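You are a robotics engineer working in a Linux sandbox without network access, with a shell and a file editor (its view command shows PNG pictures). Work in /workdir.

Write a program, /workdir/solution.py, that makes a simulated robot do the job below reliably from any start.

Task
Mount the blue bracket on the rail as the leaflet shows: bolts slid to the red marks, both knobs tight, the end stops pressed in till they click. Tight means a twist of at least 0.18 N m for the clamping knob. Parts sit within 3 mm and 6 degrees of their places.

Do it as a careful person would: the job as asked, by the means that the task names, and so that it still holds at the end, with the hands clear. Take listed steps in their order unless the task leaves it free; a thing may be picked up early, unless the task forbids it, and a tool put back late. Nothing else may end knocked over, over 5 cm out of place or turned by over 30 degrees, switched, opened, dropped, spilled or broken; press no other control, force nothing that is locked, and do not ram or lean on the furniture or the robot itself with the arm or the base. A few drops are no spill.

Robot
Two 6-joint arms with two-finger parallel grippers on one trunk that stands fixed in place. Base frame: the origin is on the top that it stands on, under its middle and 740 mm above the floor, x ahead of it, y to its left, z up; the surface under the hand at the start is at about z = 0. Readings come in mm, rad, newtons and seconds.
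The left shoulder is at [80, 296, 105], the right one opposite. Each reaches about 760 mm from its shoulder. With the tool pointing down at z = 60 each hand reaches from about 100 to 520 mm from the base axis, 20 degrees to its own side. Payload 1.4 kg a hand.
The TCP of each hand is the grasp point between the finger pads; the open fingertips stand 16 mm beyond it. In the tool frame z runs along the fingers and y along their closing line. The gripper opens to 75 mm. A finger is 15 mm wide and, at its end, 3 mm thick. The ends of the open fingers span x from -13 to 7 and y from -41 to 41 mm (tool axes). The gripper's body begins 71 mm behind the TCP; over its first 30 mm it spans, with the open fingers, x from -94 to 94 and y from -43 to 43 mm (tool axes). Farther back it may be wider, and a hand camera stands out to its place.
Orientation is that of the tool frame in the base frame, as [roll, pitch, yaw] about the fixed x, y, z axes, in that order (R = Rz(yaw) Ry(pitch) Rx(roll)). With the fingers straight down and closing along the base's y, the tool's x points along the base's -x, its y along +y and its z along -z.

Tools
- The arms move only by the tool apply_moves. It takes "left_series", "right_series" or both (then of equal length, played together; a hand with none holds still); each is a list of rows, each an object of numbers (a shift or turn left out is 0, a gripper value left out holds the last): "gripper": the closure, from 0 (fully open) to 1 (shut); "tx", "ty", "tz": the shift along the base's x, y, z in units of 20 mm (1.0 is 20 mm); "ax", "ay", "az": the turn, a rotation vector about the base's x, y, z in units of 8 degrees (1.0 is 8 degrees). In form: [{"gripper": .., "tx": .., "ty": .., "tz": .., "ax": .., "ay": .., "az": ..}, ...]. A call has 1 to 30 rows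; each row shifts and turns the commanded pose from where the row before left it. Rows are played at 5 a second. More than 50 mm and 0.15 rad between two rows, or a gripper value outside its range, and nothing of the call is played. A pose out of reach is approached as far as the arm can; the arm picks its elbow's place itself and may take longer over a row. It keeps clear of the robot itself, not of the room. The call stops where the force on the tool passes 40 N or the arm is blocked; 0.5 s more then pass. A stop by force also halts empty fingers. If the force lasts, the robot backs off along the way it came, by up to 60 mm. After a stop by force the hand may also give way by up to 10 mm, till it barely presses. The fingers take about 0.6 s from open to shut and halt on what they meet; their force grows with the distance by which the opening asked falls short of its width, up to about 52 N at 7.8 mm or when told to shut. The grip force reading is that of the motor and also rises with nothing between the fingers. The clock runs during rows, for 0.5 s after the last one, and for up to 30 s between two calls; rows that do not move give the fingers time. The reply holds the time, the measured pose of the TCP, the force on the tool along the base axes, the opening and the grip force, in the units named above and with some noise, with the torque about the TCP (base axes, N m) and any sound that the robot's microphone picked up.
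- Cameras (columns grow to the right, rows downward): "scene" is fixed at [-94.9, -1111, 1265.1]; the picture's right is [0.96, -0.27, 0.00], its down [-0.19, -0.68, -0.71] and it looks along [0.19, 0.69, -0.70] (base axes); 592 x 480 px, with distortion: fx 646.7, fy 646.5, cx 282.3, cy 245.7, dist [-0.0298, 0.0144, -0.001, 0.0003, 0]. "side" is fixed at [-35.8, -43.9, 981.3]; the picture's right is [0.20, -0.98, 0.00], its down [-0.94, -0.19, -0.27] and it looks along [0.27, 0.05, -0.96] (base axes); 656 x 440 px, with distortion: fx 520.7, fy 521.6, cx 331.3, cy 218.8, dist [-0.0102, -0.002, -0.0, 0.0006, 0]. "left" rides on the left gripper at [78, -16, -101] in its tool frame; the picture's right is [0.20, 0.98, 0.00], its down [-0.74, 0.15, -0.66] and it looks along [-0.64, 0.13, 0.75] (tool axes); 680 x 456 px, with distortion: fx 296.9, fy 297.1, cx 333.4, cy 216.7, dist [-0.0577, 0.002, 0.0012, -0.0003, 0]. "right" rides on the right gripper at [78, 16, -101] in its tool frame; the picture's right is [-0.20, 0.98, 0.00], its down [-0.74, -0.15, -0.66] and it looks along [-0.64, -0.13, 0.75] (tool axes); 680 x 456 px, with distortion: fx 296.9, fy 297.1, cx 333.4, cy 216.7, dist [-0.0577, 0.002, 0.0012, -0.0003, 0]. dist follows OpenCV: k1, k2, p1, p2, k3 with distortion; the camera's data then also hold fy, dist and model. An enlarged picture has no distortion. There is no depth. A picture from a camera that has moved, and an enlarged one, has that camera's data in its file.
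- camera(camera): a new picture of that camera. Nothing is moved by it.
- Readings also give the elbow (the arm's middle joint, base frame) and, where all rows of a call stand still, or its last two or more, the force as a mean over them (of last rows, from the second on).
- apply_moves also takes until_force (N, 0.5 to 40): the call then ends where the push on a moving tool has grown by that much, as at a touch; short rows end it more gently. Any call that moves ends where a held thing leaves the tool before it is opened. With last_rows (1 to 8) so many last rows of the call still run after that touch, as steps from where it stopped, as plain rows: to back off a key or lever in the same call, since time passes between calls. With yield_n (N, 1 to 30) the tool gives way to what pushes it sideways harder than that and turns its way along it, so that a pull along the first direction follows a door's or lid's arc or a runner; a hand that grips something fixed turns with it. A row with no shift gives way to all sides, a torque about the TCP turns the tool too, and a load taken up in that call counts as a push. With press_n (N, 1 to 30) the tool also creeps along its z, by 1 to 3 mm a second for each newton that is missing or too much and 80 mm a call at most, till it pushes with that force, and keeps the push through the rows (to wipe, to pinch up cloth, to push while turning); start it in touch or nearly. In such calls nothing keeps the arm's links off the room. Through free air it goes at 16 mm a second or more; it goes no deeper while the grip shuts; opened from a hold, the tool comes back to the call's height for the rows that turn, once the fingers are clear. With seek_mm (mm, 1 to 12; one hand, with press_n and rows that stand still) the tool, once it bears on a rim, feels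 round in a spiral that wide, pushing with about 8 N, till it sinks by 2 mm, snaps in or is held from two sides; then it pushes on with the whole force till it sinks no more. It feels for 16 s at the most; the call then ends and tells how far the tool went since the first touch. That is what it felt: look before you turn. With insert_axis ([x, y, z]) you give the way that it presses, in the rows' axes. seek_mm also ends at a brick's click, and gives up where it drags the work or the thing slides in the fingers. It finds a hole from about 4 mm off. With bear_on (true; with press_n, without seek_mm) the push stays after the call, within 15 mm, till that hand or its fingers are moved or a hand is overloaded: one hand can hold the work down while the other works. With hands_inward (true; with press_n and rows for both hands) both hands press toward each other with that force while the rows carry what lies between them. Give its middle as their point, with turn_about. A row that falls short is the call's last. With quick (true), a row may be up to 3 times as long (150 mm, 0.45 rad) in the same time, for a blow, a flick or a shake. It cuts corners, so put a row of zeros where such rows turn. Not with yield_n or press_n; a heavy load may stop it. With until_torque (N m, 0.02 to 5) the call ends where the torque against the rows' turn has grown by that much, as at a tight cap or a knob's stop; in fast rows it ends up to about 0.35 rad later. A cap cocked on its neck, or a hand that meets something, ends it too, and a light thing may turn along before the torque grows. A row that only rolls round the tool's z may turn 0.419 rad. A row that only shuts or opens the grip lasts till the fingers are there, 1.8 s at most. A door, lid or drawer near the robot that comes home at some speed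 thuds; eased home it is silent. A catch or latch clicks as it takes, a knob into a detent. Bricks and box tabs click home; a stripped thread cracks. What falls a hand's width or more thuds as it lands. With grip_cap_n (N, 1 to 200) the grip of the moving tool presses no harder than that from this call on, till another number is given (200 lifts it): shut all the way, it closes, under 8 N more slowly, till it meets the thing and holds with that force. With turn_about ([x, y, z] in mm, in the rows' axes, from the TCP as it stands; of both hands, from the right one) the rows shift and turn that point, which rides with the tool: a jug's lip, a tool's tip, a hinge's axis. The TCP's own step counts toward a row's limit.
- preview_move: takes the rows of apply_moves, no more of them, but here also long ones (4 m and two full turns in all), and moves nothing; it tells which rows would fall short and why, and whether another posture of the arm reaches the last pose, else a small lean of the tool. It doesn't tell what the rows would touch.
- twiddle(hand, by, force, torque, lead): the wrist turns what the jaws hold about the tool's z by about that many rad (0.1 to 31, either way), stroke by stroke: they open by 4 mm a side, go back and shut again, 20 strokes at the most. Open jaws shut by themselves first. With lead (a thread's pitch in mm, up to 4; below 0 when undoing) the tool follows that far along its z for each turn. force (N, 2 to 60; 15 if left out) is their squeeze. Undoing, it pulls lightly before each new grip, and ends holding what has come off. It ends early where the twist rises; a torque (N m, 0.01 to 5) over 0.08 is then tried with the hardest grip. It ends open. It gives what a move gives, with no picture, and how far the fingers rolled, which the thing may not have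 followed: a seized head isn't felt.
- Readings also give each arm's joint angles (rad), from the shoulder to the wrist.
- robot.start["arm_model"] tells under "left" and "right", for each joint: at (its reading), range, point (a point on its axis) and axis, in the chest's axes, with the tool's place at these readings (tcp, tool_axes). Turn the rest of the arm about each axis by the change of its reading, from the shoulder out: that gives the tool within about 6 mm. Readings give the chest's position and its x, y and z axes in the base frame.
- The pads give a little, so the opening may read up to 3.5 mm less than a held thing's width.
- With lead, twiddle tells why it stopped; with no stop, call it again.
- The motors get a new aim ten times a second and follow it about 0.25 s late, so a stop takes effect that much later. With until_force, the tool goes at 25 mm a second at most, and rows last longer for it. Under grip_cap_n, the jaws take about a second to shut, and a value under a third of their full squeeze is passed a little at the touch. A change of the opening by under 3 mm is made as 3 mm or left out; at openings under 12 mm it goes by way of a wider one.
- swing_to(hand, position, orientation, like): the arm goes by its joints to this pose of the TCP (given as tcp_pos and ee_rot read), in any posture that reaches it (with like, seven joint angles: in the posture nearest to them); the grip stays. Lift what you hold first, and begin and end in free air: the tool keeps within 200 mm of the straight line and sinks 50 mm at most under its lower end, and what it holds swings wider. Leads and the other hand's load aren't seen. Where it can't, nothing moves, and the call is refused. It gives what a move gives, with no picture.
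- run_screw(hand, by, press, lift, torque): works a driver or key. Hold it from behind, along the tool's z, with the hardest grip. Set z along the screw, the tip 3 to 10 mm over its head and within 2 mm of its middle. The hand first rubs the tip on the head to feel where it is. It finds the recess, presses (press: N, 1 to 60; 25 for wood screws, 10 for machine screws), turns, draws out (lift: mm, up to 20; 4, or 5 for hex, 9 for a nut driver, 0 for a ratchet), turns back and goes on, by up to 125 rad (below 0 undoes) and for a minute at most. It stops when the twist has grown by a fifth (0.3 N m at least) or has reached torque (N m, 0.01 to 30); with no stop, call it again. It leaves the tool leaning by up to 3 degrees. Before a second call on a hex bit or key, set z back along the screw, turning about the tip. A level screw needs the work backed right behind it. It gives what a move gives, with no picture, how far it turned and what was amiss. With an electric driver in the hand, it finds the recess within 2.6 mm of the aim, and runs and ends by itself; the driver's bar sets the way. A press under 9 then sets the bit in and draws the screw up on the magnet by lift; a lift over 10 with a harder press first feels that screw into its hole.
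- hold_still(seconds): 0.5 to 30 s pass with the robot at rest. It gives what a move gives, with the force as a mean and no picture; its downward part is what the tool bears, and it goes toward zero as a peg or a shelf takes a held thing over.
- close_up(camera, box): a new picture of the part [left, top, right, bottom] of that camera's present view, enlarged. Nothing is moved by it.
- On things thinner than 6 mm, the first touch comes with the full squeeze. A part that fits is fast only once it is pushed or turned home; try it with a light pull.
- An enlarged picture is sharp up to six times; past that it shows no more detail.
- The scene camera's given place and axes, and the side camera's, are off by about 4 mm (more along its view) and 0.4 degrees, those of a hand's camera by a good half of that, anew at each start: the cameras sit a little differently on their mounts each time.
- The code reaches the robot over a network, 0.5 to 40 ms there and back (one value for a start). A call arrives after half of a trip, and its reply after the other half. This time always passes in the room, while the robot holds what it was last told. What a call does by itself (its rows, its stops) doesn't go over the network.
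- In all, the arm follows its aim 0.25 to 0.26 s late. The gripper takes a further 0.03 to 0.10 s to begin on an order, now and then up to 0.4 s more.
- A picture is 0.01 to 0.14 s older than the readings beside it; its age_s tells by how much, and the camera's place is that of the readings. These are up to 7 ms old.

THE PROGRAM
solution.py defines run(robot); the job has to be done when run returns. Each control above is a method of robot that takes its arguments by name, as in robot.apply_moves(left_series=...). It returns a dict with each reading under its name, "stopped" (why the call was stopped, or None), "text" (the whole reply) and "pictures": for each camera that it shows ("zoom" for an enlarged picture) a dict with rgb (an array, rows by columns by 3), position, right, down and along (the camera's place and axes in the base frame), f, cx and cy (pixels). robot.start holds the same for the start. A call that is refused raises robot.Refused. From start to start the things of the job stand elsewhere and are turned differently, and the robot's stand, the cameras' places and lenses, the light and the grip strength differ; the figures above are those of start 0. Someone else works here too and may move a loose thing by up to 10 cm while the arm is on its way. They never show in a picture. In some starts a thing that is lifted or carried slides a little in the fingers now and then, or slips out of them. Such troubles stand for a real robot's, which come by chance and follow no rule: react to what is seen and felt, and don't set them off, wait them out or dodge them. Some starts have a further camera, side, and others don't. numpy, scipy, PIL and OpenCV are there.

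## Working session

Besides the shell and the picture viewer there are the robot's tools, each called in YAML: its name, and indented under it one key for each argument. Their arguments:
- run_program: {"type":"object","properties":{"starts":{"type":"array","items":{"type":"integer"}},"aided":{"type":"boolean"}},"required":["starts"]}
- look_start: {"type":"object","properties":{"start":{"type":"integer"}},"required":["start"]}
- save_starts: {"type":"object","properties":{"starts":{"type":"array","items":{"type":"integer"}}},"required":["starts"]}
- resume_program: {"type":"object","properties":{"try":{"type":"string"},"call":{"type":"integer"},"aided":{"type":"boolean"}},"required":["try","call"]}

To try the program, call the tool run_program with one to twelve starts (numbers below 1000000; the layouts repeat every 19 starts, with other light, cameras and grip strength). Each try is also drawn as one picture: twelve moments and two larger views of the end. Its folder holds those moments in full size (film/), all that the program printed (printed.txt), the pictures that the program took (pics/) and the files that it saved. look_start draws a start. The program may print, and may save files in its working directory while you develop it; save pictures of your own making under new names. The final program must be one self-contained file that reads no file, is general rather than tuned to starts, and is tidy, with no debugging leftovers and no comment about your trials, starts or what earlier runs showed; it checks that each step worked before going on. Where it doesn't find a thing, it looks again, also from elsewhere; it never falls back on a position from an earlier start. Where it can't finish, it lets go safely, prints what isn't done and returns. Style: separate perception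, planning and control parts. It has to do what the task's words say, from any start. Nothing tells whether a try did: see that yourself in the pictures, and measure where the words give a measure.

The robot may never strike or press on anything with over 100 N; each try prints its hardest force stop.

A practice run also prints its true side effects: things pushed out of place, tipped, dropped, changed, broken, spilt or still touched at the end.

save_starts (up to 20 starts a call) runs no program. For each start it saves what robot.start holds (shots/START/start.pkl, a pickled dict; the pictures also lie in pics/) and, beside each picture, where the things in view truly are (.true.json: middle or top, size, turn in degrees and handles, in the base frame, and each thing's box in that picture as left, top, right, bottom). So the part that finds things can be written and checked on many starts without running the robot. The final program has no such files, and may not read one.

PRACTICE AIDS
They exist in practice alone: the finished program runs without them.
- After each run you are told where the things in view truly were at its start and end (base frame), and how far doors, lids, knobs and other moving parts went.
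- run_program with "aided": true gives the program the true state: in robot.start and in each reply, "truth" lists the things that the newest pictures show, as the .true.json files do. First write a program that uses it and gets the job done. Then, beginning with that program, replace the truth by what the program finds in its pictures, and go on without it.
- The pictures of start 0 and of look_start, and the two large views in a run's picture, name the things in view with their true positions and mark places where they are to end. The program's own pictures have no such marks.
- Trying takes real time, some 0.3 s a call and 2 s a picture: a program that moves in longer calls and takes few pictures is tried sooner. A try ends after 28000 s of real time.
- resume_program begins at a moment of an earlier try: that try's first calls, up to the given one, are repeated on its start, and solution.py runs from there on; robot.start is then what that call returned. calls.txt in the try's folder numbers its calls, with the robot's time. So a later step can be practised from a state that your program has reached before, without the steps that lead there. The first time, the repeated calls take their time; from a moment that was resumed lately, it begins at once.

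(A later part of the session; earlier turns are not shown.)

```bash
cd /workdir && cat src/d_planning.py
```

```text
# =============================================================================
# PLANNING: kinematics, clearance, viewpoints, paths, grasps and transfers
# =============================================================================

DOWN = turn(Y, np.pi)          # the tool pointing down, its camera towards the robot
PAD = np.array([-1.0, 0, 0])   # the middle of the fingertips in the tool's x
JOINT_MARGIN = 0.07
WRIST = np.arange(6) >= 3
STIFFNESS = np.where(WRIST, 12500.0, 80000.0)   # of the joints, in N mm per rad
HARDEST_PUSH = 30.0
RAISE = 40.0                   # how far the hand comes down to a thing and goes up from it
SPARE_OPENING = 12.0
TURNING_OPENING = 37.5         # of the fingers as they go back round a knob
CELL = 10.0
CELLS = np.dstack(np.meshgrid(np.arange(0, 560, CELL), np.arange(-660, 660, CELL), [0.0], indexing="ij"))


class Trouble(Exception):
    """Something can't be done, or didn't go as planned."""


class Chain:
    """An arm's kinematics: a turning base, three parallel joints, then wrist yaw and roll."""

    def __init__(self, start, side):
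        model = start["arm_model"][side]
        used = [k for k, axis in enumerate(model["axis"]) if any(axis)]
        chest = pose(np.array(start["chest axes"], float).T, start["chest position"])
        self.at, self.limits = np.array(model["at"])[used], np.array(model["range"])[used]
        self.points = transform(chest, np.array(model["point"])[used])
        self.axes = unit(np.array(model["axis"])[used] @ chest[:3, :3].T)
        self.home = chest @ pose(Rotation.from_matrix(np.array(model["tool_axes"]).T).as_matrix(), model["tcp"])
        self.wrist = self.points[5] + self.axes[5] * ((self.points[4] - self.points[5]) @ self.axes[5])

    def corrected(self, stand, flange):
        """This chain with its stand and its tool moved a little."""
        chain = copy.copy(self)
        chain.points, chain.wrist = transform(stand, self.points), transform(stand, self.wrist)
        chain.axes, chain.home = self.axes @ stand[:3, :3].T, stand @ self.home @ flange
        return chain

    def forward(self, q, joints=6):
        """The tool's pose; for fewer joints, the motion that these give to the rest of the arm."""
        T = np.eye(4)
        for k in range(joints):
            T = T @ turn(self.axes[k], q[..., k] - self.at[k], self.points[k])
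        return T @ self.home if joints == 6 else T

    def inverse(self, T):
        """The joint angles with the elbow up; NaN where the pose is too far."""
        (up, pitch, _, _, yaw, roll), (base, shoulder, elbow, hinge, _, _) = self.axes, self.points
        motion = T @ inverse(self.home)
        swing = angle_about(up, self.wrist - base, transform(motion, self.wrist) - base)
        motion = turn(up, -swing, base) @ motion
        R = motion[..., :3, :3]
        aside = (np.arcsin(np.clip(R @ roll @ pitch, -1, 1)) - np.arcsin(roll @ pitch)) * np.sign(
            np.cross(yaw, roll) @ pitch)
        dip = angle_about(pitch, roll, R @ roll)
        rolled = angle_about(roll, pitch, (turn(yaw, -aside) @ turn(pitch, -dip))[..., :3, :3] @ R @ pitch)
        span = transform(motion, self.wrist) - transform(turn(pitch, dip), self.wrist - hinge) - shoulder
        upper, fore = elbow - shoulder, hinge - elbow
        cosine = (length(span) ** 2 - upper @ upper - fore @ fore) / (2 * length(upper) * length(fore))
        bend = np.arccos(np.where(abs(cosine) < 1, cosine, np.nan)) - angle_about(pitch, upper, fore)
        lean = angle_about(pitch, upper + transform(turn(pitch, bend), fore), span)
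        return wrapped(self.at + np.stack([swing, lean, bend, dip - lean - bend, aside, rolled], -1))


def finger_points():
    """Points over the surface of the finger on the +y side, densest at the tip."""
    points = []
    for z in (16, 14.5, 11, 7, 3, -2.3, -8, -14, -20, -28, -35, -42, -48, -57, -70):
        x0, x1, y0, y1 = (np.interp(-z, -FINGER_CUTS[:, 0], FINGER_CUTS[:, k]) for k in range(1, 5))
        points.append(grid(np.linspace(x0, x1, 2 + int((x1 - x0) / (6 + (16 - z) / 5))), (y0, y1), (z,)))
    return np.vstack(points)


FINGER_POINTS = finger_points()
HAND_BALLS = np.vstack([
    grid(np.linspace(-88, 2, 6), (-37, 0, 37), (-79,), (8,)),
    [(-44, 0, -110, 34), (-44, 0, -140, 34), (-44, 0, -170, 48), (10, 0, -122, 12), (45, 0, -118, 18)]])


def both_fingers(opening):
    half = np.asarray(opening)[..., None, None] / 2
    return np.concatenate([(FINGER_POINTS + half * Y) * (1, s, 1) for s in SIDES], -2)


def room(points, radii, bodies, table=0.0, far=40.0):
    """The least gap between a set of balls and the table or any of the bodies."""
    gaps = np.minimum(points[..., 2] - table, far + radii)
    for shape, T in bodies:
        corners = transform(T, shape.corners)
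        near = points[..., 2] < corners[:, 2].max() + far + radii
        local = transform(inverse(T), points[near])
        reach = far + np.broadcast_to(radii, near.shape)[near, None]
        inside = ((local > shape.low - reach) & (local < shape.high + reach)).all(1)
        near[near] = inside
        gaps[near] = np.minimum(gaps[near], shape.distance(local[inside]))
    return (gaps - radii).min(-1)


class ArmModel:
    """What the planner knows of an arm.

    The robot reads and commands poses by the nominal chain. The planner works with the
    calibrated chain and with true joint angles, which are the readings plus offsets.
    """

    def __init__(self, chain, mount):
        self.nominal, self.chain, self.mount, self.offsets = chain, chain, mount, np.zeros(6)
        self.reading = chain.at

    @property
    def joints(self):
        return self.reading + self.offsets

    @property
    def tool(self):
        return self.chain.forward(self.joints)

    @property
    def base(self):
        return self.chain.points[0] * (1, 1, 0)

    def leeway(self, q):
        """How far the joints are from their ends, truly or as read; negative or NaN when out of reach."""
        low, high = self.chain.limits.T + (np.maximum(self.offsets, 0), np.minimum(self.offsets, 0))
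        return np.minimum(np.minimum(q - low, high - q).min(-1), q[..., 2] - 0.3) - JOINT_MARGIN

    def clearance(self, q, opening, bodies, floor=-500.0, load=None, table=0.0):
        """The least gap between the arm and the bodies; the fingertips may come close to the floor."""
        tool = self.chain.forward(q)
        fingers = transform(tool, both_fingers(np.broadcast_to(opening, q.shape[:-1])))
        allowance = 0.03 * (FINGERTIP - np.tile(FINGER_POINTS[:, 2], 2))
        tips = allowance < 0.3
        fingers[..., tips, 2] = np.maximum(fingers[..., tips, 2], np.asarray(floor)[..., None] + 5)
        balls = np.vstack([HAND_BALLS, np.r_[self.mount[:3, 3] - 12 * self.mount[:3, 2], 18]])
        if load is not None:
            balls = np.vstack([balls, np.c_[load, np.zeros(len(load))]])
        forearm = np.linspace(self.chain.points[2], self.chain.points[3], 5)[2:]
        points = [fingers, transform(tool, balls[:, :3]), transform(self.chain.forward(q, 3), forearm)]
        return room(np.concatenate(points, -2), np.r_[allowance, balls[:, 3] + 3, np.full(3, 50)], bodies, table)

    def effort(self, tools, opening, bodies, floor=-500.0, least=1.0):
        """A cost for each tool pose: high near joint ends and obstacles, infinite where it can't be taken."""
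        q = self.chain.inverse(tools)
        leeway, cost = self.leeway(q), np.full(tools.shape[:-2], np.inf)
        ok = leeway > 0
        if ok.any():
            opening, floor = (np.broadcast_to(a, ok.shape)[ok] for a in (opening, floor))
            gap = self.clearance(q[ok], opening, bodies, floor)
            cost[ok] = np.where(gap > least, 8 / (1 + np.maximum(gap, 0)) + 0.1 / (0.05 + leeway[ok]), np.inf)
        return cost

    def levers(self, q):
        """How fast the fingertips sink as each joint turns."""
        tips = transform(self.chain.forward(q + 0.001 * np.eye(7, 6)), FINGERTIP * Z)
        return (tips[6, 2] - tips[:6, 2]) / 0.001

    def post_as_read(self):
        """The robot keeps clear of its post by its readings, so the post seems to stand there too."""
        tool = moved(turn(Z, heading(-self.base)) @ DOWN, (110, 0, 75))
        return POST.shape, tool @ inverse(self.nominal.forward(self.chain.inverse(tool) - self.offsets))

    def ready(self, bearing):
        """A raised, drawn-in posture that faces the given way."""
        q = np.r_[0, -0.15, 1.55, 1.35, np.pi / 2, 0]
        swing = wrapped(bearing - heading(self.chain.wrist - self.base)) * self.chain.axes[0, 2]
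        return q + np.r_[self.chain.at[0] + swing, np.zeros(5)]

    def line(self, A, B, step):
        """Joint angles along the straight way of the tool from A to B."""
        twist = difference(B, A)
        rows = int(max(length(twist[:3]), 150 * length(twist[3:])) / step) + 1
        return self.chain.inverse(nudged(A, np.linspace(0, 1, rows + 1)[1:, None] * twist))

    def path(self, start, goal, opening, bodies, load=None):
        """The corners of a clear way between two postures, or None."""
        far = length((self.chain.forward(start) - self.chain.forward(goal))[:3, 3]) > 50

        def lifts(q):
            drawn_in = np.r_[q[0], self.ready(0)[1:5], q[5]]
            raised = [q - (0, angle, 0, 0, 0, 0) for angle in (0, 0.12, 0.3)]
            return [r for r in raised if not far or self.chain.forward(r)[2, 3] > 100] + [drawn_in]

        wanted = min(15, self.clearance(np.array([start, goal]), opening, bodies, load=load).min() - 1)
        ways = [np.array([start, a, b, goal]) for a in lifts(start) for b in lifts(goal)]
        for way in sorted(ways, key=lambda way: length(np.diff(way, axis=0)).sum()):
            dense = np.vstack([np.linspace(a, b, 2 + int(abs(b - a).max() / 0.03)) for a, b in zip(way, way[1:])])
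            if self.clearance(dense, opening, bodies, load=load).min() >= wanted:
                return way
        return None

    def viewpoints(self, target, distance, opening, bodies, screens, least):
        """Postures, best first, from which the camera sees a point clear of the fingers."""
        yaw, pitch, roll = grid(np.arange(0, 360, 15), (-15, 0, 15, 30), (-25, 0, 25)).T * DEG
        tools = turn(Z, yaw) @ DOWN @ turn(Y, pitch) @ turn(X, roll)
        ray = unit(np.array([0, 0, 85]) - self.mount[:3, 3])
        tools = moved(tools, target - transform(tools, self.mount[:3, 3] + distance * ray))
        q, slant = self.chain.inverse(tools), angle_between(tools[:, :3, :3] @ ray, -Z)
        cost = self.effort(tools, opening, bodies, least=least) + 4 * slant ** 2 + 0.5 * length(q - self.joints)
        for k in np.argsort(cost)[:np.isfinite(cost).sum()]:
            eye = transform(tools[k], self.mount[:3, 3])
            if cast(screens, eye, unit(target - eye)[None])[0][0] > distance - 25:
                yield q[k]


def far_apart(postures, start, count):
    """Some of the postures that differ as much as can be, in a short order from the start."""
    chosen, way = [start], [start]
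    for _ in range(min(count, len(postures))):
        gaps = length((postures[:, None] - chosen) * (1.5, 2, 2, 2, 2, 0.6)).min(1)
        chosen.append(postures[gaps.argmax()])
    del chosen[0]
    while chosen:
        way.append(chosen.pop(length(np.array(chosen) - way[-1]).argmin()))
    return way[1:]


class Scene:
    """What is known of the table: the rail, the parts on it, loose parts and everything else."""

    def __init__(self, arms):
        self.fixed = [Thing(POST, np.eye(4))] + [Thing(FOOT, pose(p=arm.base)) for arm in arms]
        self.leaflet = self.rail = None
        self.boards, self.loose = [], []
        self.bare = np.zeros(CELLS.shape[:2], bool)
        self.mounted = {}   # (kind, end): pose in the rail's frame

    def on_rail(self, rail=None, skip=()):
        rail = self.rail if rail is None else rail
        return [(kind.shape, rail @ T) for (kind, end), T in self.mounted.items() if (kind, end) not in skip]

    def standing(self, skip=()):
        """Every body on the table; `skip` names loose things, boards or (kind, end) pairs to leave out."""
        things = self.fixed + self.boards + self.loose + ([self.leaflet] if self.leaflet else [])
        rail = [] if self.rail is None else [(RAIL.shape, self.rail)] + self.on_rail(skip=skip)
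        return [thing.body for thing in things if thing not in skip] + rail

    def obstacles(self, arm, skip=()):
        """Until the leaflet has been seen, the far side of the table counts as taken."""
        unseen = [] if self.leaflet else [(LEAFLET.shape, shift(390, y) @ turn(Z, -np.pi / 2)) for y in (-200, 200)]
        return self.standing(skip) + unseen + [arm.post_as_read()]

    def add(self, part):
        """Note a loose part; one that seems sunk into a board has been seen too low."""
        foot = part.centre * (1, 1, 0) + BOARD_TOP / 2 * Z
        if any(board.kind.shape.distance(transform(inverse(board.pose), foot[None]))[0] < -4 for board in self.boards):
            part.pose = moved(part.pose, max(BOARD_TOP - part.bottom, 0) * Z)
        self.loose.append(part)

    def adopt(self, part):
        """Count a loose part as mounted if it already sits on the rail in its own way; tells whether it does."""
        kind, T = part.kind, inverse(self.rail) @ part.pose
        end = 0 if kind is BRACKET else int(np.sign(T[0, 3]))
        T = nearest_alike(kind, T, place_of(kind, end))
        off, along = abs(difference(T, place_of(kind, end))), {BOLT: SLOT_END - MARK + 3, STOP: 12}.get(kind, 6)
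        if (kind, end) in self.mounted or (off > (along, 3, 10 if kind is KNOB else 4, 0.15, 0.15, 0.3)).any():
            return False
        self.mounted[kind, end] = flattened(T) @ shift(z=T[2, 3])
        self.loose.remove(part)
        return True

    def level(self, place):
        """The height of the highest part of the rail, or of what is on it, close to a place."""
        rays = unit(np.c_[grid((-8, 0, 8), (-8, 0, 8)), np.full(9, -1000.0)])
        depth = cast([(RAIL.shape, self.rail)] + self.on_rail(), np.r_[place[:2], 1000.0], rays)[0]
        return max(1000 - np.median(depth), 0.0)


class Grasps:
    """The ways to take a part, its symmetry aside, as tool poses in the part's frame."""

    STEP = 7.5

    def __init__(self, kind, *families):
        """Each family: the point pinched, turns about z, width, depth past that point, greatest lean."""
        rows = [(point, yaw, width, depth, lean) for point, yaws, width, depth, most in families
                for yaw in yaws for lean in np.arange(-most, most + 1, self.STEP)]
        points, yaws, widths, depths, leans = (np.array(column, float) for column in zip(*rows))
        pads = PAD + (FINGERTIP - depths)[:, None] * Z
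        tools = pose(p=points) @ turn(Z, yaws * DEG) @ turn(Y, leans * DEG) @ DOWN @ pose(p=-pads)
        fits = np.array([kind.shape.distance(transform(tool, both_fingers(width + 2))).min() > 0
                         for tool, width in zip(tools, widths)])
        self.tools, self.widths, self.depths = tools[fits], widths[fits], depths[fits]
        alike = (yaws[:, None] == yaws) & (widths[:, None] == widths)
        self.lean_gap = np.where(alike, abs(leans[:, None] - leans), np.inf)[fits][:, fits]


GRASPS = {
    BOLT: Grasps(BOLT, ((0, 0, 25.5), range(0, 180, 30), 10, 6, 120)),
    BRACKET: Grasps(BRACKET, ((0, 29, 32), (0, 180), 5, 9, 15)),
    WASHER: Grasps(WASHER, ((0, 0, 2), (0,), 24, 4, 0)),
    KNOB: Grasps(KNOB, ((0, 0, 18), (0,), 31, 5.5, 180)),
    STOP: Grasps(STOP, ((0, 0, 8), (0,), 32, 5, 180), ((0, 0, 8), (90,), 14, 5, 180))}
TURNING_GRASP = Grasps(KNOB, ((0, 0, 18), (0,), 31, 3, 0)).tools[0]


def place_of(kind, end):
    """Where a part belongs, in the rail's frame."""
    if kind is BRACKET:
        return shift(z=RAIL_TOP)
    if kind is STOP:
        return shift(end * STOP_PLACE, 0, RAIL_TOP)
    height = {BOLT: SLOT_FLOOR, WASHER: RAIL_TOP + PLATE, KNOB: RAIL_TOP + PLATE + WASHER_HEIGHT}[kind]
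    return shift(end * MARK, 0, height)


def route_of(kind, end):
    """Poses, in the rail's frame, that a part passes on the way to its place."""
    place = place_of(kind, end)
    if kind is BOLT:
        return np.array([shift(end * x, 0, SLOT_FLOOR + z) for x, z in
                         ((LANDING, 30), (LANDING, 0), (SLOT_END, 0), (65, 0), (MARK, 0), (MARK, 30))])
    return pose(p=np.outer((40, 20, 4.5 if kind is WASHER else 0), Z)) @ place


def route_costs(arm, kind, route, grasps, widths, bodies):
    """For each symmetric turn of the part and each grasp: the cost of taking it along a route."""
    tools = route[:, None, None] @ kind.alike()[:, None] @ grasps
    lean = angle_between(tools[0, ..., :3, 2], -Z)
    cost, ok = np.full(lean.shape, np.inf), lean < 24 * DEG
    openings = np.broadcast_to(widths, ok.shape)[ok] + 8
    efforts = arm.effort(tools[:, ok], openings, bodies, least=0.0)
    cost[ok] = efforts.max(0) + 25 * lean[ok] ** 2
    return cost


def pick_costs(arm, kind, T, floor, bodies):
    """For each grasp of a part that lies on a floor: the cost and the tool's pose."""
    grasps = GRASPS[kind]
    tools = T @ kind.alike()[:, None] @ grasps.tools
    lean, skew = angle_between(tools[..., :3, 2], -Z), abs(tools[..., 2, 1])
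    corners = FINGER_POINTS[FINGER_POINTS[:, 2] > 10]
    lowest = transform(tools, corners * (1, 0, 1))[..., 2].min(-1) - skew * (grasps.widths + SPARE_OPENING) / 2
    back = np.maximum(floor + 0.6 - lowest, 0) / np.maximum(np.cos(lean), 0.1)
    tools = tools @ pose(p=-back[..., None] * Z)
    ok = (lean < 54 * DEG) & (skew < 0.3) & (grasps.depths - back > 1.2)
    cost = np.where(ok, 2 * lean ** 2 + 25 * skew ** 2 + 0.3 * back, np.inf)
    for lift, spare, share in ((0, SPARE_OPENING, 1), (RAISE, SPARE_OPENING, 0.3), (15, SPARE_OPENING, 0), (0, 0, 0)):
        ok = np.isfinite(cost)
        openings = np.broadcast_to(grasps.widths, ok.shape)[ok] + spare
        effort = arm.effort(moved(tools[ok], lift * Z), openings, bodies, floor)
        cost[ok] += np.where(np.isfinite(effort), share * np.minimum(effort, 99), np.inf)
    best, each = cost.argmin(0), np.arange(cost.shape[1])
    return cost[best, each], tools[best, each]


def plan_stroke(arm, place, grasp, bodies):
    """The cost and the first and last angle of the best clockwise turn about a place's z in a grasp."""
    angles = -np.arange(72) * 10 * DEG
    q = arm.chain.inverse(place @ turn(Z, angles) @ grasp)
    free = (arm.leeway(q) > 0) & (abs(np.diff(q, axis=0, append=q[-1:])).max(1) < 0.5)
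    gap = np.full(len(q), -np.inf)
    gap[free] = arm.clearance(q[free], TURNING_OPENING, bodies)
    runs = [(18 / span + np.interp(gap[k:k + span + 1].min(), (-0.5, 0.5, 2, 4), (99, 6, 1.2, 0)),
             angles[[k, k + span]]) for span in range(3, 16) for k in range(36)]
    return min(runs, key=lambda run: run[0])


def plan_turning(scene, arms, end):
    """The arm that is best placed to turn a knob, and the first and last angle of its strokes."""
    place = scene.rail @ place_of(KNOB, end)
    plans = [plan_stroke(arm, place, TURNING_GRASP, scene.obstacles(arm, [(KNOB, end)])) for arm in arms]
    best = np.argmin([cost for cost, _ in plans])
    return arms[best], plans[best][1]


def plan_presses(scene, arms, end):
    """Arms and tool poses in an end stop's frame, best first, to press it in with the shut fingertips.

    A soft arm pushes by a command far past the touch, and that command too has to clear the robot's post.
    """
    yaw, pitch, roll = grid(np.arange(0, 360, 15), (-12, 0, 12), (-12, 0, 12)).T * DEG
    place = scene.rail @ place_of(STOP, end)
    tools = shift(z=STOP.shape.high[2]) @ turn(Z, yaw) @ DOWN @ turn(Y, pitch) @ turn(X, roll) @ shift(z=-FINGERTIP)
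    plans = []
    for arm in arms:
        bodies = scene.obstacles(arm, [(STOP, end)])
        cost = sum(arm.effort(place @ shift(z=z) @ tools, 0, bodies, least=4) for z in (0, RAISE))
        for k in np.flatnonzero(np.isfinite(cost)):
            q = arm.chain.inverse(place @ tools[k])
            command = q + HARDEST_PUSH * arm.levers(q) / STIFFNESS
            gap = arm.clearance(command, 0, [arm.post_as_read()], table=-500)
            if arm.leeway(command) > 0:
                plans.append((cost[k] + 25 * (pitch[k] ** 2 + roll[k] ** 2) + 0.3 * max(25 - gap, 0), arm, tools[k]))
    return [plan[1:] for plan in sorted(plans, key=lambda plan: plan[0])]


def plan_slide(scene, arms, kind, end):
    """An arm, a grasp and its width with which to slide a part on the rail to its place."""
    grasps, T = GRASPS[kind], scene.mounted[kind, end]
    route = scene.rail @ np.array([moved(T, RAISE * Z), T, place_of(kind, end)])
    costs = np.array([route_costs(arm, kind, route, grasps.tools, grasps.widths + 4, scene.obstacles(arm, [(kind, end)]))
                      for arm in arms])
    a, fold, g = np.unravel_index(costs.argmin(), costs.shape)
    if not np.isfinite(costs.min()):
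        raise Trouble(f"no way to slide the {kind.name}")
    return arms[a], kind.alike()[fold] @ grasps.tools[g], grasps.widths[g]


@dataclass
class Transfer:
    arm: ArmModel
    grasp: np.ndarray      # the tool's pose in the part's frame
    width: float
    cost: float
    end: int = 0           # the end of the rail that the part goes to
    relay: np.ndarray = None   # or the tool's pose where it is set down to be taken anew


def free_spots(scene, arms, part, count=2):
    """Roomy places of bare table for a part: some for each arm, some that both reach."""
    spots = CELLS[scene.bare] + 5 * Z
    bodies = scene.obstacles(arms[0], [part])
    gap = np.min([shape.distance(transform(inverse(T), spots)) for shape, T in bodies], 0)
    unseen = cv2.distanceTransform(np.pad(scene.bare, 1).astype(np.uint8), cv2.DIST_L2, 3)[1:-1, 1:-1]
    gap = np.minimum(gap, CELL * unseen[scene.bare] + 15) - part.kind.shape.radius
    strain = [np.maximum(abs(length(spots - arm.base) - 300) - 50, 0) for arm in arms]
    chosen = []
    for awkward in (*strain, np.max(strain, 0)):
        worth = np.where(gap > 8, np.minimum(gap, 70) - 0.4 * awkward - 0.03 * length(spots - part.centre), -np.inf)
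        for _ in range(count):
            for spot in chosen:
                worth[length(spots - spot) < 70] = -np.inf
            if len(spots) and np.isfinite(worth.max()):
                chosen.append(spots[worth.argmax()] * (1, 1, 0))
    return chosen


def resting_poses(scene, arms, part):
    kind = part.kind
    return [kind.resting(rest, yaw, spot) for spot in free_spots(scene, arms, part) for rest in kind.rests[:kind.firm]
            for yaw in np.arange(0, 360 / (1 if rest[1] else kind.folds), 30) * DEG]


def plan_set_down(scene, arms, arm):
    """The tool's pose in which an arm can leave the part that it holds on the bare table."""
    held = arm.held
    states = np.array(resting_poses(scene, arms, Thing(held.kind, arm.tool @ held.pose))).reshape(-1, 1, 4, 4)
    tools = (states @ held.kind.alike() @ inverse(held.pose)).reshape(-1, 4, 4)
    cost = 8 * angle_between(tools[:, :3, 2], -Z) ** 2
    for lift in (3, RAISE):
        cost += arm.effort(moved(tools, lift * Z), arm.opening + SPARE_OPENING, scene.obstacles(arm), 0.0)
    if not np.isfinite(cost).any():
        raise Trouble(f"no place to set the {held.kind.name} down")
    return tools[cost.argmin()]


def plan_transfer(scene, arms, part, ends, biases=()):
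    """The next move of a part: straight to the rail if it can go there, else to a better pose.

    `biases` pairs earlier transfers with an extra cost for grasps like theirs.
    """
    kind, grasps = part.kind, GRASPS[part.kind]
    bodies = [scene.obstacles(arm, [part]) for arm in arms]
    floor = part.bottom if part.bottom > STAND_TOP + 8 else BOARD_TOP * (part.bottom > BOARD_TOP - 5)
    pick, tools = map(np.array, zip(*[pick_costs(arm, kind, part.pose, floor, b) for arm, b in zip(arms, bodies)]))
    for earlier, extra in biases:
        a = arms.index(earlier.arm)
        turned = np.trace((part.pose @ earlier.grasp)[:3, :3].T @ tools[a, :, :3, :3], axis1=-2, axis2=-1)
        pick[a] += extra * (turned > (2.9 if extra > 0 else 2.99))
    goal = np.array([[route_costs(arm, kind, scene.rail @ route_of(kind, end), grasps.tools, grasps.widths, b).min(0)
                      for arm, b in zip(arms, bodies)] for end in ends])
    total, onward = pick + goal.min(0), None
    if not total.min() < 12 and np.isfinite(pick).any():
        onward, relays = relay_costs(scene, arms, part, bodies, goal.min(0))
        total = pick + np.minimum(goal.min(0), onward)
    a, g = np.unravel_index(total.argmin(), total.shape)
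    if not np.isfinite(total[a, g]):
        raise Trouble(f"no way to take the {kind.name}")
    transfer = Transfer(arms[a], inverse(part.pose) @ tools[a, g], grasps.widths[g], total[a, g])
    if onward is not None and onward[a, g] < goal[:, a, g].min():
        transfer.relay = relays[a, g]
    else:
        transfer.end = ends[goal[:, a, g].argmin()]
    return transfer


def relay_costs(scene, arms, part, bodies, goal):
    """For each arm and grasp: the cost to the rail by way of the table, and where to set the part down.

    A part may be set down a little tilted, since it settles by itself.
    """
    kind, grasps = part.kind, GRASPS[part.kind]
    states = resting_poses(scene, arms, part)
    if not states:
        return np.full(goal.shape, np.inf), None
    found = [[pick_costs(arm, kind, T, 0.0, b) for T in states] for arm, b in zip(arms, bodies)]
    pick, tools = (np.array([[pair[k] for pair in row] for row in found]) for k in (0, 1))
    tilted = np.where(grasps.lean_gap <= 2 * grasps.STEP, (grasps.lean_gap / 6) ** 2, np.inf)
    like = np.array([[(row + tilted).argmin(1) for row in rows] for rows in pick])
    put = np.take_along_axis(pick, like, 2) + tilted[np.arange(len(tilted)), like] + 5
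    onward = np.full(goal.shape, np.inf)
    for _ in range(4):
        remaining = (pick + np.minimum(goal, onward)[:, None]).min((0, 2))
        via = put + remaining[:, None]
        onward = via.min(1)
    arm, grasp = np.indices(goal.shape)
    state = via.argmin(1)
    return onward, tools[arm, state, like[arm, state, grasp]]
```

```bash
cd /workdir && cat src/e_control.py src/f_survey.py
```

```text
# =============================================================================
# CONTROL: moving the soft arms exactly, gripping, and taking pictures
# =============================================================================

ROW_NAMES = ("tx", "ty", "tz", "ax", "ay", "az")
ROW_UNITS = np.repeat([20.0, 8 * DEG], 3)
DITHER = np.array([1, 1, -1, 1, -1, 1])
SHOULDER = np.eye(6)[1]
SAFE_HEIGHT = 150.0
SLACK = np.array([7, 20, 17, 15, 15, 13]) / 1000   # how far arms of this kind typically trail


class Arm(ArmModel):
    """One arm with its gripper and camera.

    Friction lets each joint trail its command by some slack, so moves lead by that slack
    and the command is then taken back to the middle, where the joint stays put.
    """

    def __init__(self, robot, side):
        self.robot, self.side, self.lens = robot, side, robot.start["pictures"][side]
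        super().__init__(Chain(robot.start, side), np.eye(4))
        self.note(robot.start)
        self.mount, self.mount_support = inverse(self.tool) @ stated_pose(self.lens), 0.15
        self.wood = wood_chroma(self.lens)
        self.command, self.slack = self.reading, SLACK
        self.sag = self.empty_sag = np.zeros(6)
        self.held, self.width = None, 0.0   # the part in the fingers, posed in the tool frame, and its width
        self.shut, self.clicks = False, 0

    def note(self, reply):
        R = Rotation.from_euler("xyz", reply[f"{self.side}_ee_rot"]).as_matrix()
        self.reading = self.nominal.inverse(pose(R, reply[f"{self.side}_tcp_pos"]))
        self.opening = float(reply[f"{self.side}_width"])
        self.wrench = np.r_[reply[f"{self.side}_wrist_force"], reply[f"{self.side}_ft_torque"]]

    def load(self):
        """The bodies that the hand holds."""
        return [(self.held.kind.shape, self.tool @ self.held.pose)] if self.held else []

    def grips(self, width):
        return max(width - 4.5, 1.0) < self.opening < width + 2.5

    def ask(self, control, **arguments):
        try:
            return getattr(self.robot, control)(**arguments)
        except self.robot.Refused as refusal:
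            self.command = self.reading
            raise Trouble(f"the robot refused {control}: {refusal}") from refusal

    def send(self, rows, **until):
        """Play rows; tells whether the stop that was asked for has ended them."""
        for first in range(0, len(rows), 30):
            reply = self.ask("apply_moves", **{f"{self.side}_series": rows[first:first + 30]}, **until)
            self.note(reply)
            self.clicks += any(sound in str(reply.get("heard")) for sound in ("snap", "click"))
            if reply["stopped"] or "out of reach" in reply["text"]:
                self.command, self.sag = self.reading, np.zeros(6)
                if until and "asked" in str(reply["stopped"]):
                    return True
                raise Trouble(f"the {self.side} arm stopped: {reply['stopped'] or 'out of reach'}")
        return False

    def play(self, commands, **until):
        """Send these joint commands, one a row; steps too long for a row are split."""
        if not np.isfinite(commands).all():
            raise Trouble(f"the way is out of the {self.side} arm's reach")
        commands = np.clip(commands, *(self.nominal.limits + (0.01, -0.01)).T)
        poses, rows = self.nominal.forward(np.vstack([self.command, commands])), []
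        for twist in difference(poses[1:], poses[:-1]):
            parts = int(max(length(twist[:3]) / 48, length(twist[3:]) / 0.145)) + 1
            rows += [dict(zip(ROW_NAMES, map(float, twist / parts / ROW_UNITS)))] * parts
        self.command = np.array(commands[-1])
        return self.send(rows, **until)

    def resting(self, q):
        """The command under which the joints stay at these true angles without pushing either way."""
        return q - self.offsets - self.sag

    def leading(self, path):
        """Commands that make the joints follow a path of true angles in spite of their friction."""
        link, lead, commands = self.joints, np.zeros(6), []
        for q in path:
            moving = ~(abs(q - link) < 0.001)
            lead = np.where(moving, np.sign(q - link) * self.slack, lead)
            if not commands:
                commands.append(link + lead)
            link = np.where(moving, q, link)
            commands.append(link + lead)
        return list(self.resting(np.array(commands)))

    def follow(self, path):
        commands = self.leading(path)
        self.play(commands + [commands[-1]] * 2 + [self.resting(path[-1])])

    def slide(self, *goals, step=8.0):
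        """Move the tool straight from pose to pose, by about `step` mm a row."""
        self.follow(np.vstack([self.line(A, B, step) for A, B in zip((self.tool, *goals), goals)]))

    def sunk(self, q, depth):
        """The posture with the tool so much lower by a turn of the shoulder alone."""
        rate = (self.chain.forward(q) - self.chain.forward(q + 0.01 * SHOULDER))[2, 3] / 0.01
        return q + np.multiply.outer(depth, SHOULDER) / rate

    def lower(self, depth, step=2.5):
        """Sink by the shoulder alone; friction holds the other joints, so the tool doesn't stray."""
        path = self.sunk(self.joints, np.linspace(0, depth, 2 + int(abs(depth) / step)))
        rest = np.where(SHOULDER, self.resting(path), self.command)
        commands = list(rest + np.sign(depth) * self.slack * SHOULDER)
        self.play(commands + [commands[-1]] * 2 + [rest[-1]])

    def rise(self):
        self.lower(-RAISE, 5)

    def press(self):
        """Push down with the fingertips, ever harder and with a straight wrist, until something clicks."""
        start, clicks, trim = self.joints, self.clicks, np.zeros(6)
        levers = self.levers(start)
        for force in np.linspace(6, HARDEST_PUSH, 9):
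            lead = force * levers / STIFFNESS + np.clip(levers / 30, -1, 1) * self.slack
            self.play(np.linspace(self.command, self.resting(start) + lead + trim, 3)[1:])
            trim -= 0.8 * WRIST * (self.joints - start)
            log("press", force, (self.joints - start) * 1000, trim * 1000, self.wrench[:3])
            if self.clicks > clicks:
                break
        self.play(np.linspace(self.command, self.resting(start), 6)[1:])

    def relax(self):
        """Stop pushing on anything."""
        self.play([self.resting(self.joints)])

    def reach(self, q, tolerance=0.5, tries=6):
        """Go exactly to a posture close by: come to it from one side, again and again, and learn the sag."""
        ramp = [-self.slack - 0.012] * 3 + [self.slack - rest for rest in (0.012, 0.009, 0.006, 0.003, 0, 0, 0)]
        for k in range(tries):
            self.play([*self.resting(q + DITHER * ramp), self.resting(q)])
            off = (self.tool - self.chain.forward(q))[:3, 3]
            gain = np.interp(length(off), (0.5, 2.5), (0.4, 0.9))
            self.sag = np.clip(self.sag + gain * (self.joints - q), -0.07, 0.07)
            log("    reach", np.round(off, 2).tolist(), self.sag * 1000)
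            if max(length(off[:2]), abs(off[2]) / 2) < tolerance * (1 + 0.1 * k):
                break

    def line_up(self, tool, height, tolerance):
        """Tell whether lowering the tool by `height` would take it to a pose, and correct the arm if not.

        Without a height the fingers are already beside the work, so the arm isn't rocked.
        """
        q, point = self.sunk(self.chain.inverse(tool), -height), self.held.pose if self.held else shift(z=FINGERTIP)
        if not np.isfinite(q).all():
            raise Trouble(f"the place is out of the {self.side} arm's reach")
        off = difference(self.chain.forward(q) @ point, self.tool @ point)
        log("aim", off * np.repeat([1, 1000], 3))
        if max(length(off[:2]), abs(off[2]) / 2, 30 * length(off[3:])) < tolerance:
            return True
        if length(off[:3]) > 5 or not height:
            self.slide(self.chain.forward(q))
        if height:
            self.reach(q, 0.7 * tolerance)
        else:
            self.sag = self.sag + 0.6 * (self.joints - q)
        return False

    def swivel(self, place, grasp, start, end):
        """Take the tool, in a grasp, round the z of a place from one angle to another."""
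        if abs(end - start) > 0.1:
            self.follow(self.chain.inverse(place @ turn(Z, spaced(start, end, 0.13)) @ grasp))

    def sweep(self, corners):
        """Follow the corners of a way through free air, easing in and out."""
        dense = np.vstack([np.linspace(a, b, 20) for a, b in zip(corners, corners[1:])])
        tools = self.chain.forward(dense)
        steps = difference(tools[1:], tools[:-1])
        size = np.r_[0, np.cumsum(np.maximum(length(steps[:, :3]) / 36, length(steps[:, 3:]) / 0.125) + 1e-9)]
        rows = np.arange(int(size[-1]) + 3)
        speed = np.minimum(np.minimum(rows, rows[::-1]) * 0.4 + 0.25, 1)
        at = np.cumsum(speed) / speed.sum() * size[-1]
        self.follow(np.column_stack([np.interp(at, size, column) for column in dense.T]))
        if abs(self.joints - corners[-1]).max() > 0.09:
            raise Trouble(f"the {self.side} arm fell short")

    def travel(self, goal, bodies):
        """Go to a posture by a way that keeps the arm and its load clear of the bodies."""
        load = None if self.held is None else transform(self.held.pose, self.held.kind.shape.corners)
        way = self.path(self.joints, goal, self.opening, bodies, load)
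        if way is None:
            raise Trouble(f"no clear way for the {self.side} arm")
        self.sweep(way)

    def feel_slack(self):
        """Rock all joints past their friction, in free air, to learn its size and the middle."""
        middle, swings, ends = self.command, np.array([0.045, -0.04, 0.05, -0.05, 0.04, -0.045]), []
        for swing in swings:
            self.play(np.linspace(self.command, middle + swing * DITHER, 7)[1:])
            ends.append(self.command - self.reading)
        self.slack = (SLACK + np.clip(DITHER * (np.sign(swings) @ ends) / len(swings), 0, 0.06)) / 2
        self.command, self.sag = self.command - np.mean(ends, 0), np.zeros(6)
        self.follow([self.joints])

    def regain(self):
        """After a mishap the command is in doubt: rise into free air and feel for it there."""
        for _ in range(6):
            if self.tool[2, 3] > SAFE_HEIGHT:
                break
            self.command = self.resting(self.joints)
            self.lower(-30, 5)
        self.follow(np.linspace(self.joints, np.clip(self.joints, *(self.nominal.limits + (0.2, -0.2)).T), 4))
        self.feel_slack()

    def grip(self, opening):
        self.shut = opening == 0
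        self.send([{"gripper": float(np.clip(1 - opening / FULL_OPENING, 0, 1))}])

    def look(self, points=None):
        """A view from the hand's camera; an enlarged one if points are given that it has to show."""
        camera = self.tool @ self.mount
        if points is None:
            picture = self.ask("camera", camera=self.side)["pictures"][self.side]
        else:
            picture = self.ask("close_up", camera=self.side, box=self.frame(camera, points))["pictures"]["zoom"]
        hand = [(make_fingers(round(self.opening, 1)), self.tool), (PALM, self.tool)]
        return View(picture, camera, self.wood, hand)

    def frame(self, camera, points):
        """The box of the camera's picture that holds these points."""
        lens = Lens(self.lens, camera)
        slopes = np.clip((lens.project(points) - lens.middle) / lens.focal, -1.3, 1.3)
        bent = 1 + (0 if self.lens.get("dist") is None else self.lens["dist"][0]) * (slopes ** 2).sum(1, keepdims=True)
        pixels = np.clip(slopes * bent * lens.focal + lens.middle, 0, lens.size)
        half = lens.size * np.clip((np.ptp(pixels, axis=0) / lens.size).max(), 1 / 6, 1) / 2
        middle = np.clip((pixels.min(0) + pixels.max(0)) / 2, half, lens.size - half)
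        return [int(v) for v in (*(middle - half), *(middle + half))]

    def find_fingers(self):
        """Correct the camera's place on the hand by where it sees the fingers, if it sees them better."""
        fingers = make_fingers(round(self.opening, 1), 0, 4)
        view = self.look(transform(self.tool, np.vstack([fingers.corners, [(0, 0, 30)]])))
        view.hand = []
        rest = [(make_fingers(round(self.opening, 1), 4), self.tool)]
        found = fit(fingers, self.tool, [view], rest, (2, 2, 3, 0.002, 0.002, 0.002), view.pose, (24, 14, 8, 4, 3))
        if found.support > self.mount_support:
            self.mount, self.mount_support = inverse(found.pose) @ view.pose, found.support


def calibrate(arms, sightings, rail):
    """Fit each arm's joint offsets, stand and flange to sightings of the rail.

    A sighting holds the arm, its joint readings and the rail's pose in the camera's frame.
    Returns the rail's pose and the typical misfit in mm.
    """
    spreads = np.r_[0.015, 0.015, 0.015, 0.05, 0.04, 0.05, [20] * 3, 0.015, 0.015, 0.002, [1.2] * 3, [0.005] * 3]
    top = shift(z=RAIL_TOP)

    def unpack(x):
        tweaks = x[3:].reshape(len(arms), -1) * spreads
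        chains = [arm.nominal.corrected(nudged(arm.nominal.home, tweak[6:12]) @ inverse(arm.nominal.home),
                                        nudged(np.eye(4), tweak[12:])) for arm, tweak in zip(arms, tweaks)]
        return shift(*x[:2]) @ turn(Z, x[2]), chains, tweaks[:, :6]

    def misfit(x):
        flat, chains, offsets = unpack(x)
        seen, read = [], []
        for arm, chain, offset in zip(arms, chains, offsets):
            read.append((chain.forward(chain.at + offset) - arm.nominal.home)[:3, 3] / 2.5)
            own = [(reading, found) for by, reading, found in sightings if by is arm]
            if own:
                readings, found = map(np.array, zip(*own))
                seen.append(difference(chain.forward(readings + offset) @ arm.mount @ found @ top, flat @ top))
        return np.concatenate([(np.vstack(seen) / np.repeat([0.8, 0.005], 3)).ravel(), *read, x[3:]])

    guess = np.r_[rail[:2, 3], heading(rail[:3, 0]), np.zeros(len(arms) * len(spreads))]
    best = least_squares(misfit, guess, loss="soft_l1", f_scale=2.0, x_scale="jac", ftol=1e-4)
    flat, chains, offsets = unpack(best.x)
    for arm, chain, offset in zip(arms, chains, offsets):
        arm.chain, arm.offsets = chain, offset
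    return flat, 0.8 * np.percentile(length(best.fun[:6 * len(sightings)].reshape(-1, 6)[:, :3]), 80)


# =============================================================================
# THE JOB
# =============================================================================

GOOD = 0.66          # the score from which a sighting is believed
FAIR = 0.5           # the same for a thing that is expected where it is seen
LOOSE_SPREAD = (4, 4, 6, 0.08, 0.08, 0.15)
RAIL_SPREAD = (20, 20, 20, 0.1, 0.1, 0.1)
LOOKOUTS = [(x, s * y) for s in (1, -1) for x, y in ((170, 70), (320, 70), (320, 230), (190, 230), (190, 390), (320, 390))]
FAR_LOOKOUTS = [(x, s * y) for s in (1, -1) for x, y in ((90, 130), (250, 0), (410, 150), (420, 330), (280, 520), (120, 520))]


def around(point, radius):
    return np.asarray(point) + radius * np.vstack([np.eye(3), -np.eye(3)])


class Surveyor:
    """Uses the hands' cameras to calibrate the arms and to keep the scene up to date."""

    def __init__(self, robot):
        self.arms = [Arm(robot, side) for side in ("left", "right")]
        self.scene, self.active = Scene(self.arms), None

    def park(self, arm):
        arm.travel(arm.ready(np.sign(arm.base[1]) * 70 * DEG), self.scene.obstacles(arm))

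    def use(self, arm):
        """Only one arm is over the table at a time."""
        if self.active not in (None, arm):
            self.park(self.active)
        self.active = arm

    def nearest_arms(self, place):
        """The arms in the order of their fitness to look at a place."""
        return sorted(self.arms, key=lambda arm: length(arm.base[:2] - place[:2]) - 130 * (arm is self.active))

    def view_from(self, arm, target, distance, least=15.0, rank=0):
        """Bring an arm's camera to see a point; tells whether there was a way."""
        scene = self.scene
        bodies, screens = scene.obstacles(arm), [thing.body for thing in [*scene.fixed, scene.leaflet] if thing]
        postures = list(arm.viewpoints(np.asarray(target, float), distance, arm.opening, bodies, screens, least))
        for q in postures[min(rank, len(postures) // 2):][:3]:
            way = arm.path(arm.joints, q, arm.opening, bodies)
            if way is not None:
                self.use(arm)
                arm.sweep(way)
                return True
        return False

    def wake(self):
        for arm in self.arms:
            arm.find_fingers()
            arm.sweep([arm.joints, arm.ready(heading(arm.tool[:3, 3] - arm.base))])
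            arm.feel_slack()
            self.park(arm)

    def search_rail(self, arm):
        """Look for the rail anywhere on the table; returns the view and the rail's pose."""
        first = [] if self.scene.rail is None else [self.scene.rail[:2, 3]]
        for place in first + sorted([(240, 0)] + LOOKOUTS, key=lambda p: length(np.array(p) - (240, 0))):
            if self.view_from(arm, (*place, 60), 270, least=35):
                view, others = arm.look(), [thing.body for thing in self.scene.fixed]
                found = locate(RAIL, [view], others, np.r_[place, 0], 170, RAIL_SPREAD, 4, 10)
                if found.score > GOOD:
                    return view, found.pose
        raise Trouble("the rail wasn't found")

    def calibrate_arms(self):
        """See the rail from very different postures and fit the arms' errors to that."""
        scene, sightings = self.scene, []
        for arm in self.arms:
            view, seen = self.search_rail(arm)
            scene.rail = flattened(seen) if scene.rail is None else scene.rail
            bodies, target = scene.obstacles(arm), transform(scene.rail, (0, 0, RAIL_TOP + 1))
            postures = [q for distance in (170, 230, 300) for q in
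                        arm.viewpoints(target, distance, arm.opening, bodies, scene.standing(), 30)]
            for k, q in enumerate([None] + far_apart(np.array(postures), arm.joints, 8)):
                if q is not None:
                    view, seen = self.rail_from(arm, q)
                if seen is not None:
                    sightings.append((arm, arm.reading, inverse(view.pose) @ seen))
                    if k < 4:
                        arm.find_fingers()
                    scene.rail, misfit = calibrate(self.arms, sightings, scene.rail)
        log("calibrated", misfit, len(sightings), [arm.offsets * 1000 for arm in self.arms], [arm.slack * 1000 for arm in self.arms])
        if misfit > 3 or any(sum(by is arm for by, _, _ in sightings) < 6 for arm in self.arms):
            raise Trouble("the arms couldn't be calibrated")

    def rail_from(self, arm, posture):
        """A view of the rail from a posture and the rail's pose in it, if it is seen."""
        try:
            arm.travel(posture, self.scene.obstacles(arm))
        except Trouble:
            return None, None
        view, others, rail = arm.look(), [thing.body for thing in self.scene.fixed], self.scene.rail
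        found = sight(RAIL, rail, [view], others, (10, 10, 10, 0.04, 0.04, 0.04), reach=12)
        if found.score < 0.8:
            anew = locate(RAIL, [view], others, rail[:3, 3], 60, RAIL_SPREAD, 4, 10)
            found = max(found, anew, key=lambda s: s.score)
        return view, found.pose if found.score > GOOD else None

    def check_rail(self):
        """See that the rail is still where it was, and find it anew if not."""
        scene, arm = self.scene, self.active
        if self.view_from(arm, transform(scene.rail, (0, 0, RAIL_TOP)), 230):
            found = sight(RAIL, scene.rail, [arm.look()], scene.on_rail(), (6, 6, 3, 0.01, 0.01, 0.04), reach=10)
            seen = flattened(found.pose if found.score > GOOD else self.search_rail(arm)[1])
            if pose_gap(RAIL, seen, scene.rail) > 3:
                scene.rail = seen

    def find_leaflet(self):
        for arm, y in itertools.product(self.nearest_arms(np.zeros(2)), (0, 150, -150)):
            self.use(arm)
            arm.travel(arm.ready(heading(np.array([450, y, 0]) - arm.base)), self.scene.obstacles(arm))
            view, others = arm.look(), self.scene.standing()
            for T in coarse_poses(LEAFLET_FOOT, [view], [view.hidden(others)], np.array([450, y, 0.0]), 250,
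                                  LEAFLET_FOOT.rests)[:1]:
                found = sight(LEAFLET, T, [view], others, (15, 15, 2, 0.01, 0.01, 0.05), reach=15)
                if found.support > 0.3:
                    self.scene.leaflet = Thing(LEAFLET, found.pose)
                    return

    def missing(self, kind):
        held = [arm.held for arm in self.arms if arm.held]
        known = [part.kind for part in self.scene.loose + held] + [k for k, _ in self.scene.mounted]
        return kind.count - known.count(kind)

    def find_things(self):
        views = [self.scan(place) for place in sorted(LOOKOUTS, key=lambda p: p[1] > 0)]
        self.find_boards([view for view in views if view is not None])
        for _ in range(len(self.scene.loose)):
            self.scene.add(self.scene.loose.pop(0))
        for kind in PARTS:
            if self.missing(kind):
                self.search(kind, self.active.tool[:3, 3])

    def search(self, kind, near):
        """Look for a missing part: where it was last, then all over, then from nearer and from other sides."""
        missing = self.missing(kind)
        places = [*LOOKOUTS, *FAR_LOOKOUTS, self.scene.rail[:2, 3]]
        places = [near[:2]] + sorted(places, key=lambda place: length(place - near[:2]))
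        for distance, rank, place in [(290, 0, place) for place in places] + [(210, 12, place) for place in places]:
            self.scan(place, distance, rank, (BOARD_TOP, SLOT_FLOOR, RAIL_TOP + 2))
            if self.missing(kind) < missing:
                return

    def scan(self, place, distance=290, rank=0, levels=(BOARD_TOP,)):
        """Look at a stretch of table for missing parts that lie at about these levels; returns the view."""
        scene, target = self.scene, np.r_[place, 20.0]
        for arm in self.nearest_arms(target):
            if self.view_from(arm, target, distance, rank=rank):
                view = arm.look()
                bare = np.float32(view.colours[WOOD] > 0.5) * ~view.hidden(scene.standing(scene.boards + scene.loose))
                scene.bare |= (sample(bare, view.project(CELLS), 0) > 0.9) & (length(CELLS - view.eye) < 550)
                for kind, level in itertools.product(PARTS, levels):
                    if self.missing(kind):
                        self.spot(arm, view, kind, level)
                return view
        return None

    def spot(self, arm, view, kind, level):
        """Take a close look at each unexplained patch that might be a missing part of this kind."""
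        scene, looked = self.scene, []
        hidden = view.hidden(scene.standing(scene.boards), kind.colour, level + 8, 4)
        for place in patches(kind, view, hidden, level + 8):
            looked += [part.centre for part in scene.loose if part.kind is kind]
            new = all(length((place - other)[:2]) > kind.shape.radius for other in looked)
            likely = abs(max(scene.level(place), BOARD_TOP) - level) < 10 and self.within_reach(place)
            if self.missing(kind) and new and likely and length(place - view.eye) < 420:
                looked.append(place)
                found = self.inspect(arm, kind, place, level if level > BOARD_TOP else np.mean(kind.heights))
                if found is not None:
                    scene.add(Thing(kind, found))

    def within_reach(self, place):
        return place[0] > 20 and min(length((place - arm.base)[:2]) for arm in self.arms) < 520

    def inspect(self, arm, kind, place, level):
        """The pose of a part near a place, from a close-up; None if there is none to be seen."""
        radius, others = kind.shape.radius, self.scene.standing(self.scene.boards)
        view = arm.look(around(place, 1.3 * radius + 12))
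        found = locate(kind, [view], others, np.r_[place[:2], level], 0.7 * radius + 8, LOOSE_SPREAD)
        if found.score < GOOD or not view.shows(transform(found.pose, kind.shape.corners)).all():
            return None
        return settled(kind, found, view, others).pose

    def find_boards(self, views):
        scene = self.scene
        for _ in BOARDS:
            others = scene.standing()
            seeds = [(place, view) for view in views
                     for place in patches(BOARDS[0], view, view.hidden(others), BOARD_TOP, 0.3)[:1]]
            seeds.sort(key=lambda pair: length(pair[0] - pair[1].eye))
            for place, _ in seeds[:3]:
                close = sorted(views, key=lambda view: angle_between(place - view.eye, view.pose[:3, :3] @ (0, -0.3, 1)))[:4]
                found, kind = max(((locate(kind, close, others, place * (1, 1, 0), 90, (8, 8, 1, 0.005, 0.005, 0.05), 2, 6), kind)
                                   for kind in BOARDS), key=lambda pair: pair[0].score)
                if found.score > 0.35:
                    scene.boards.append(Thing(kind, found.pose))
                    break
```

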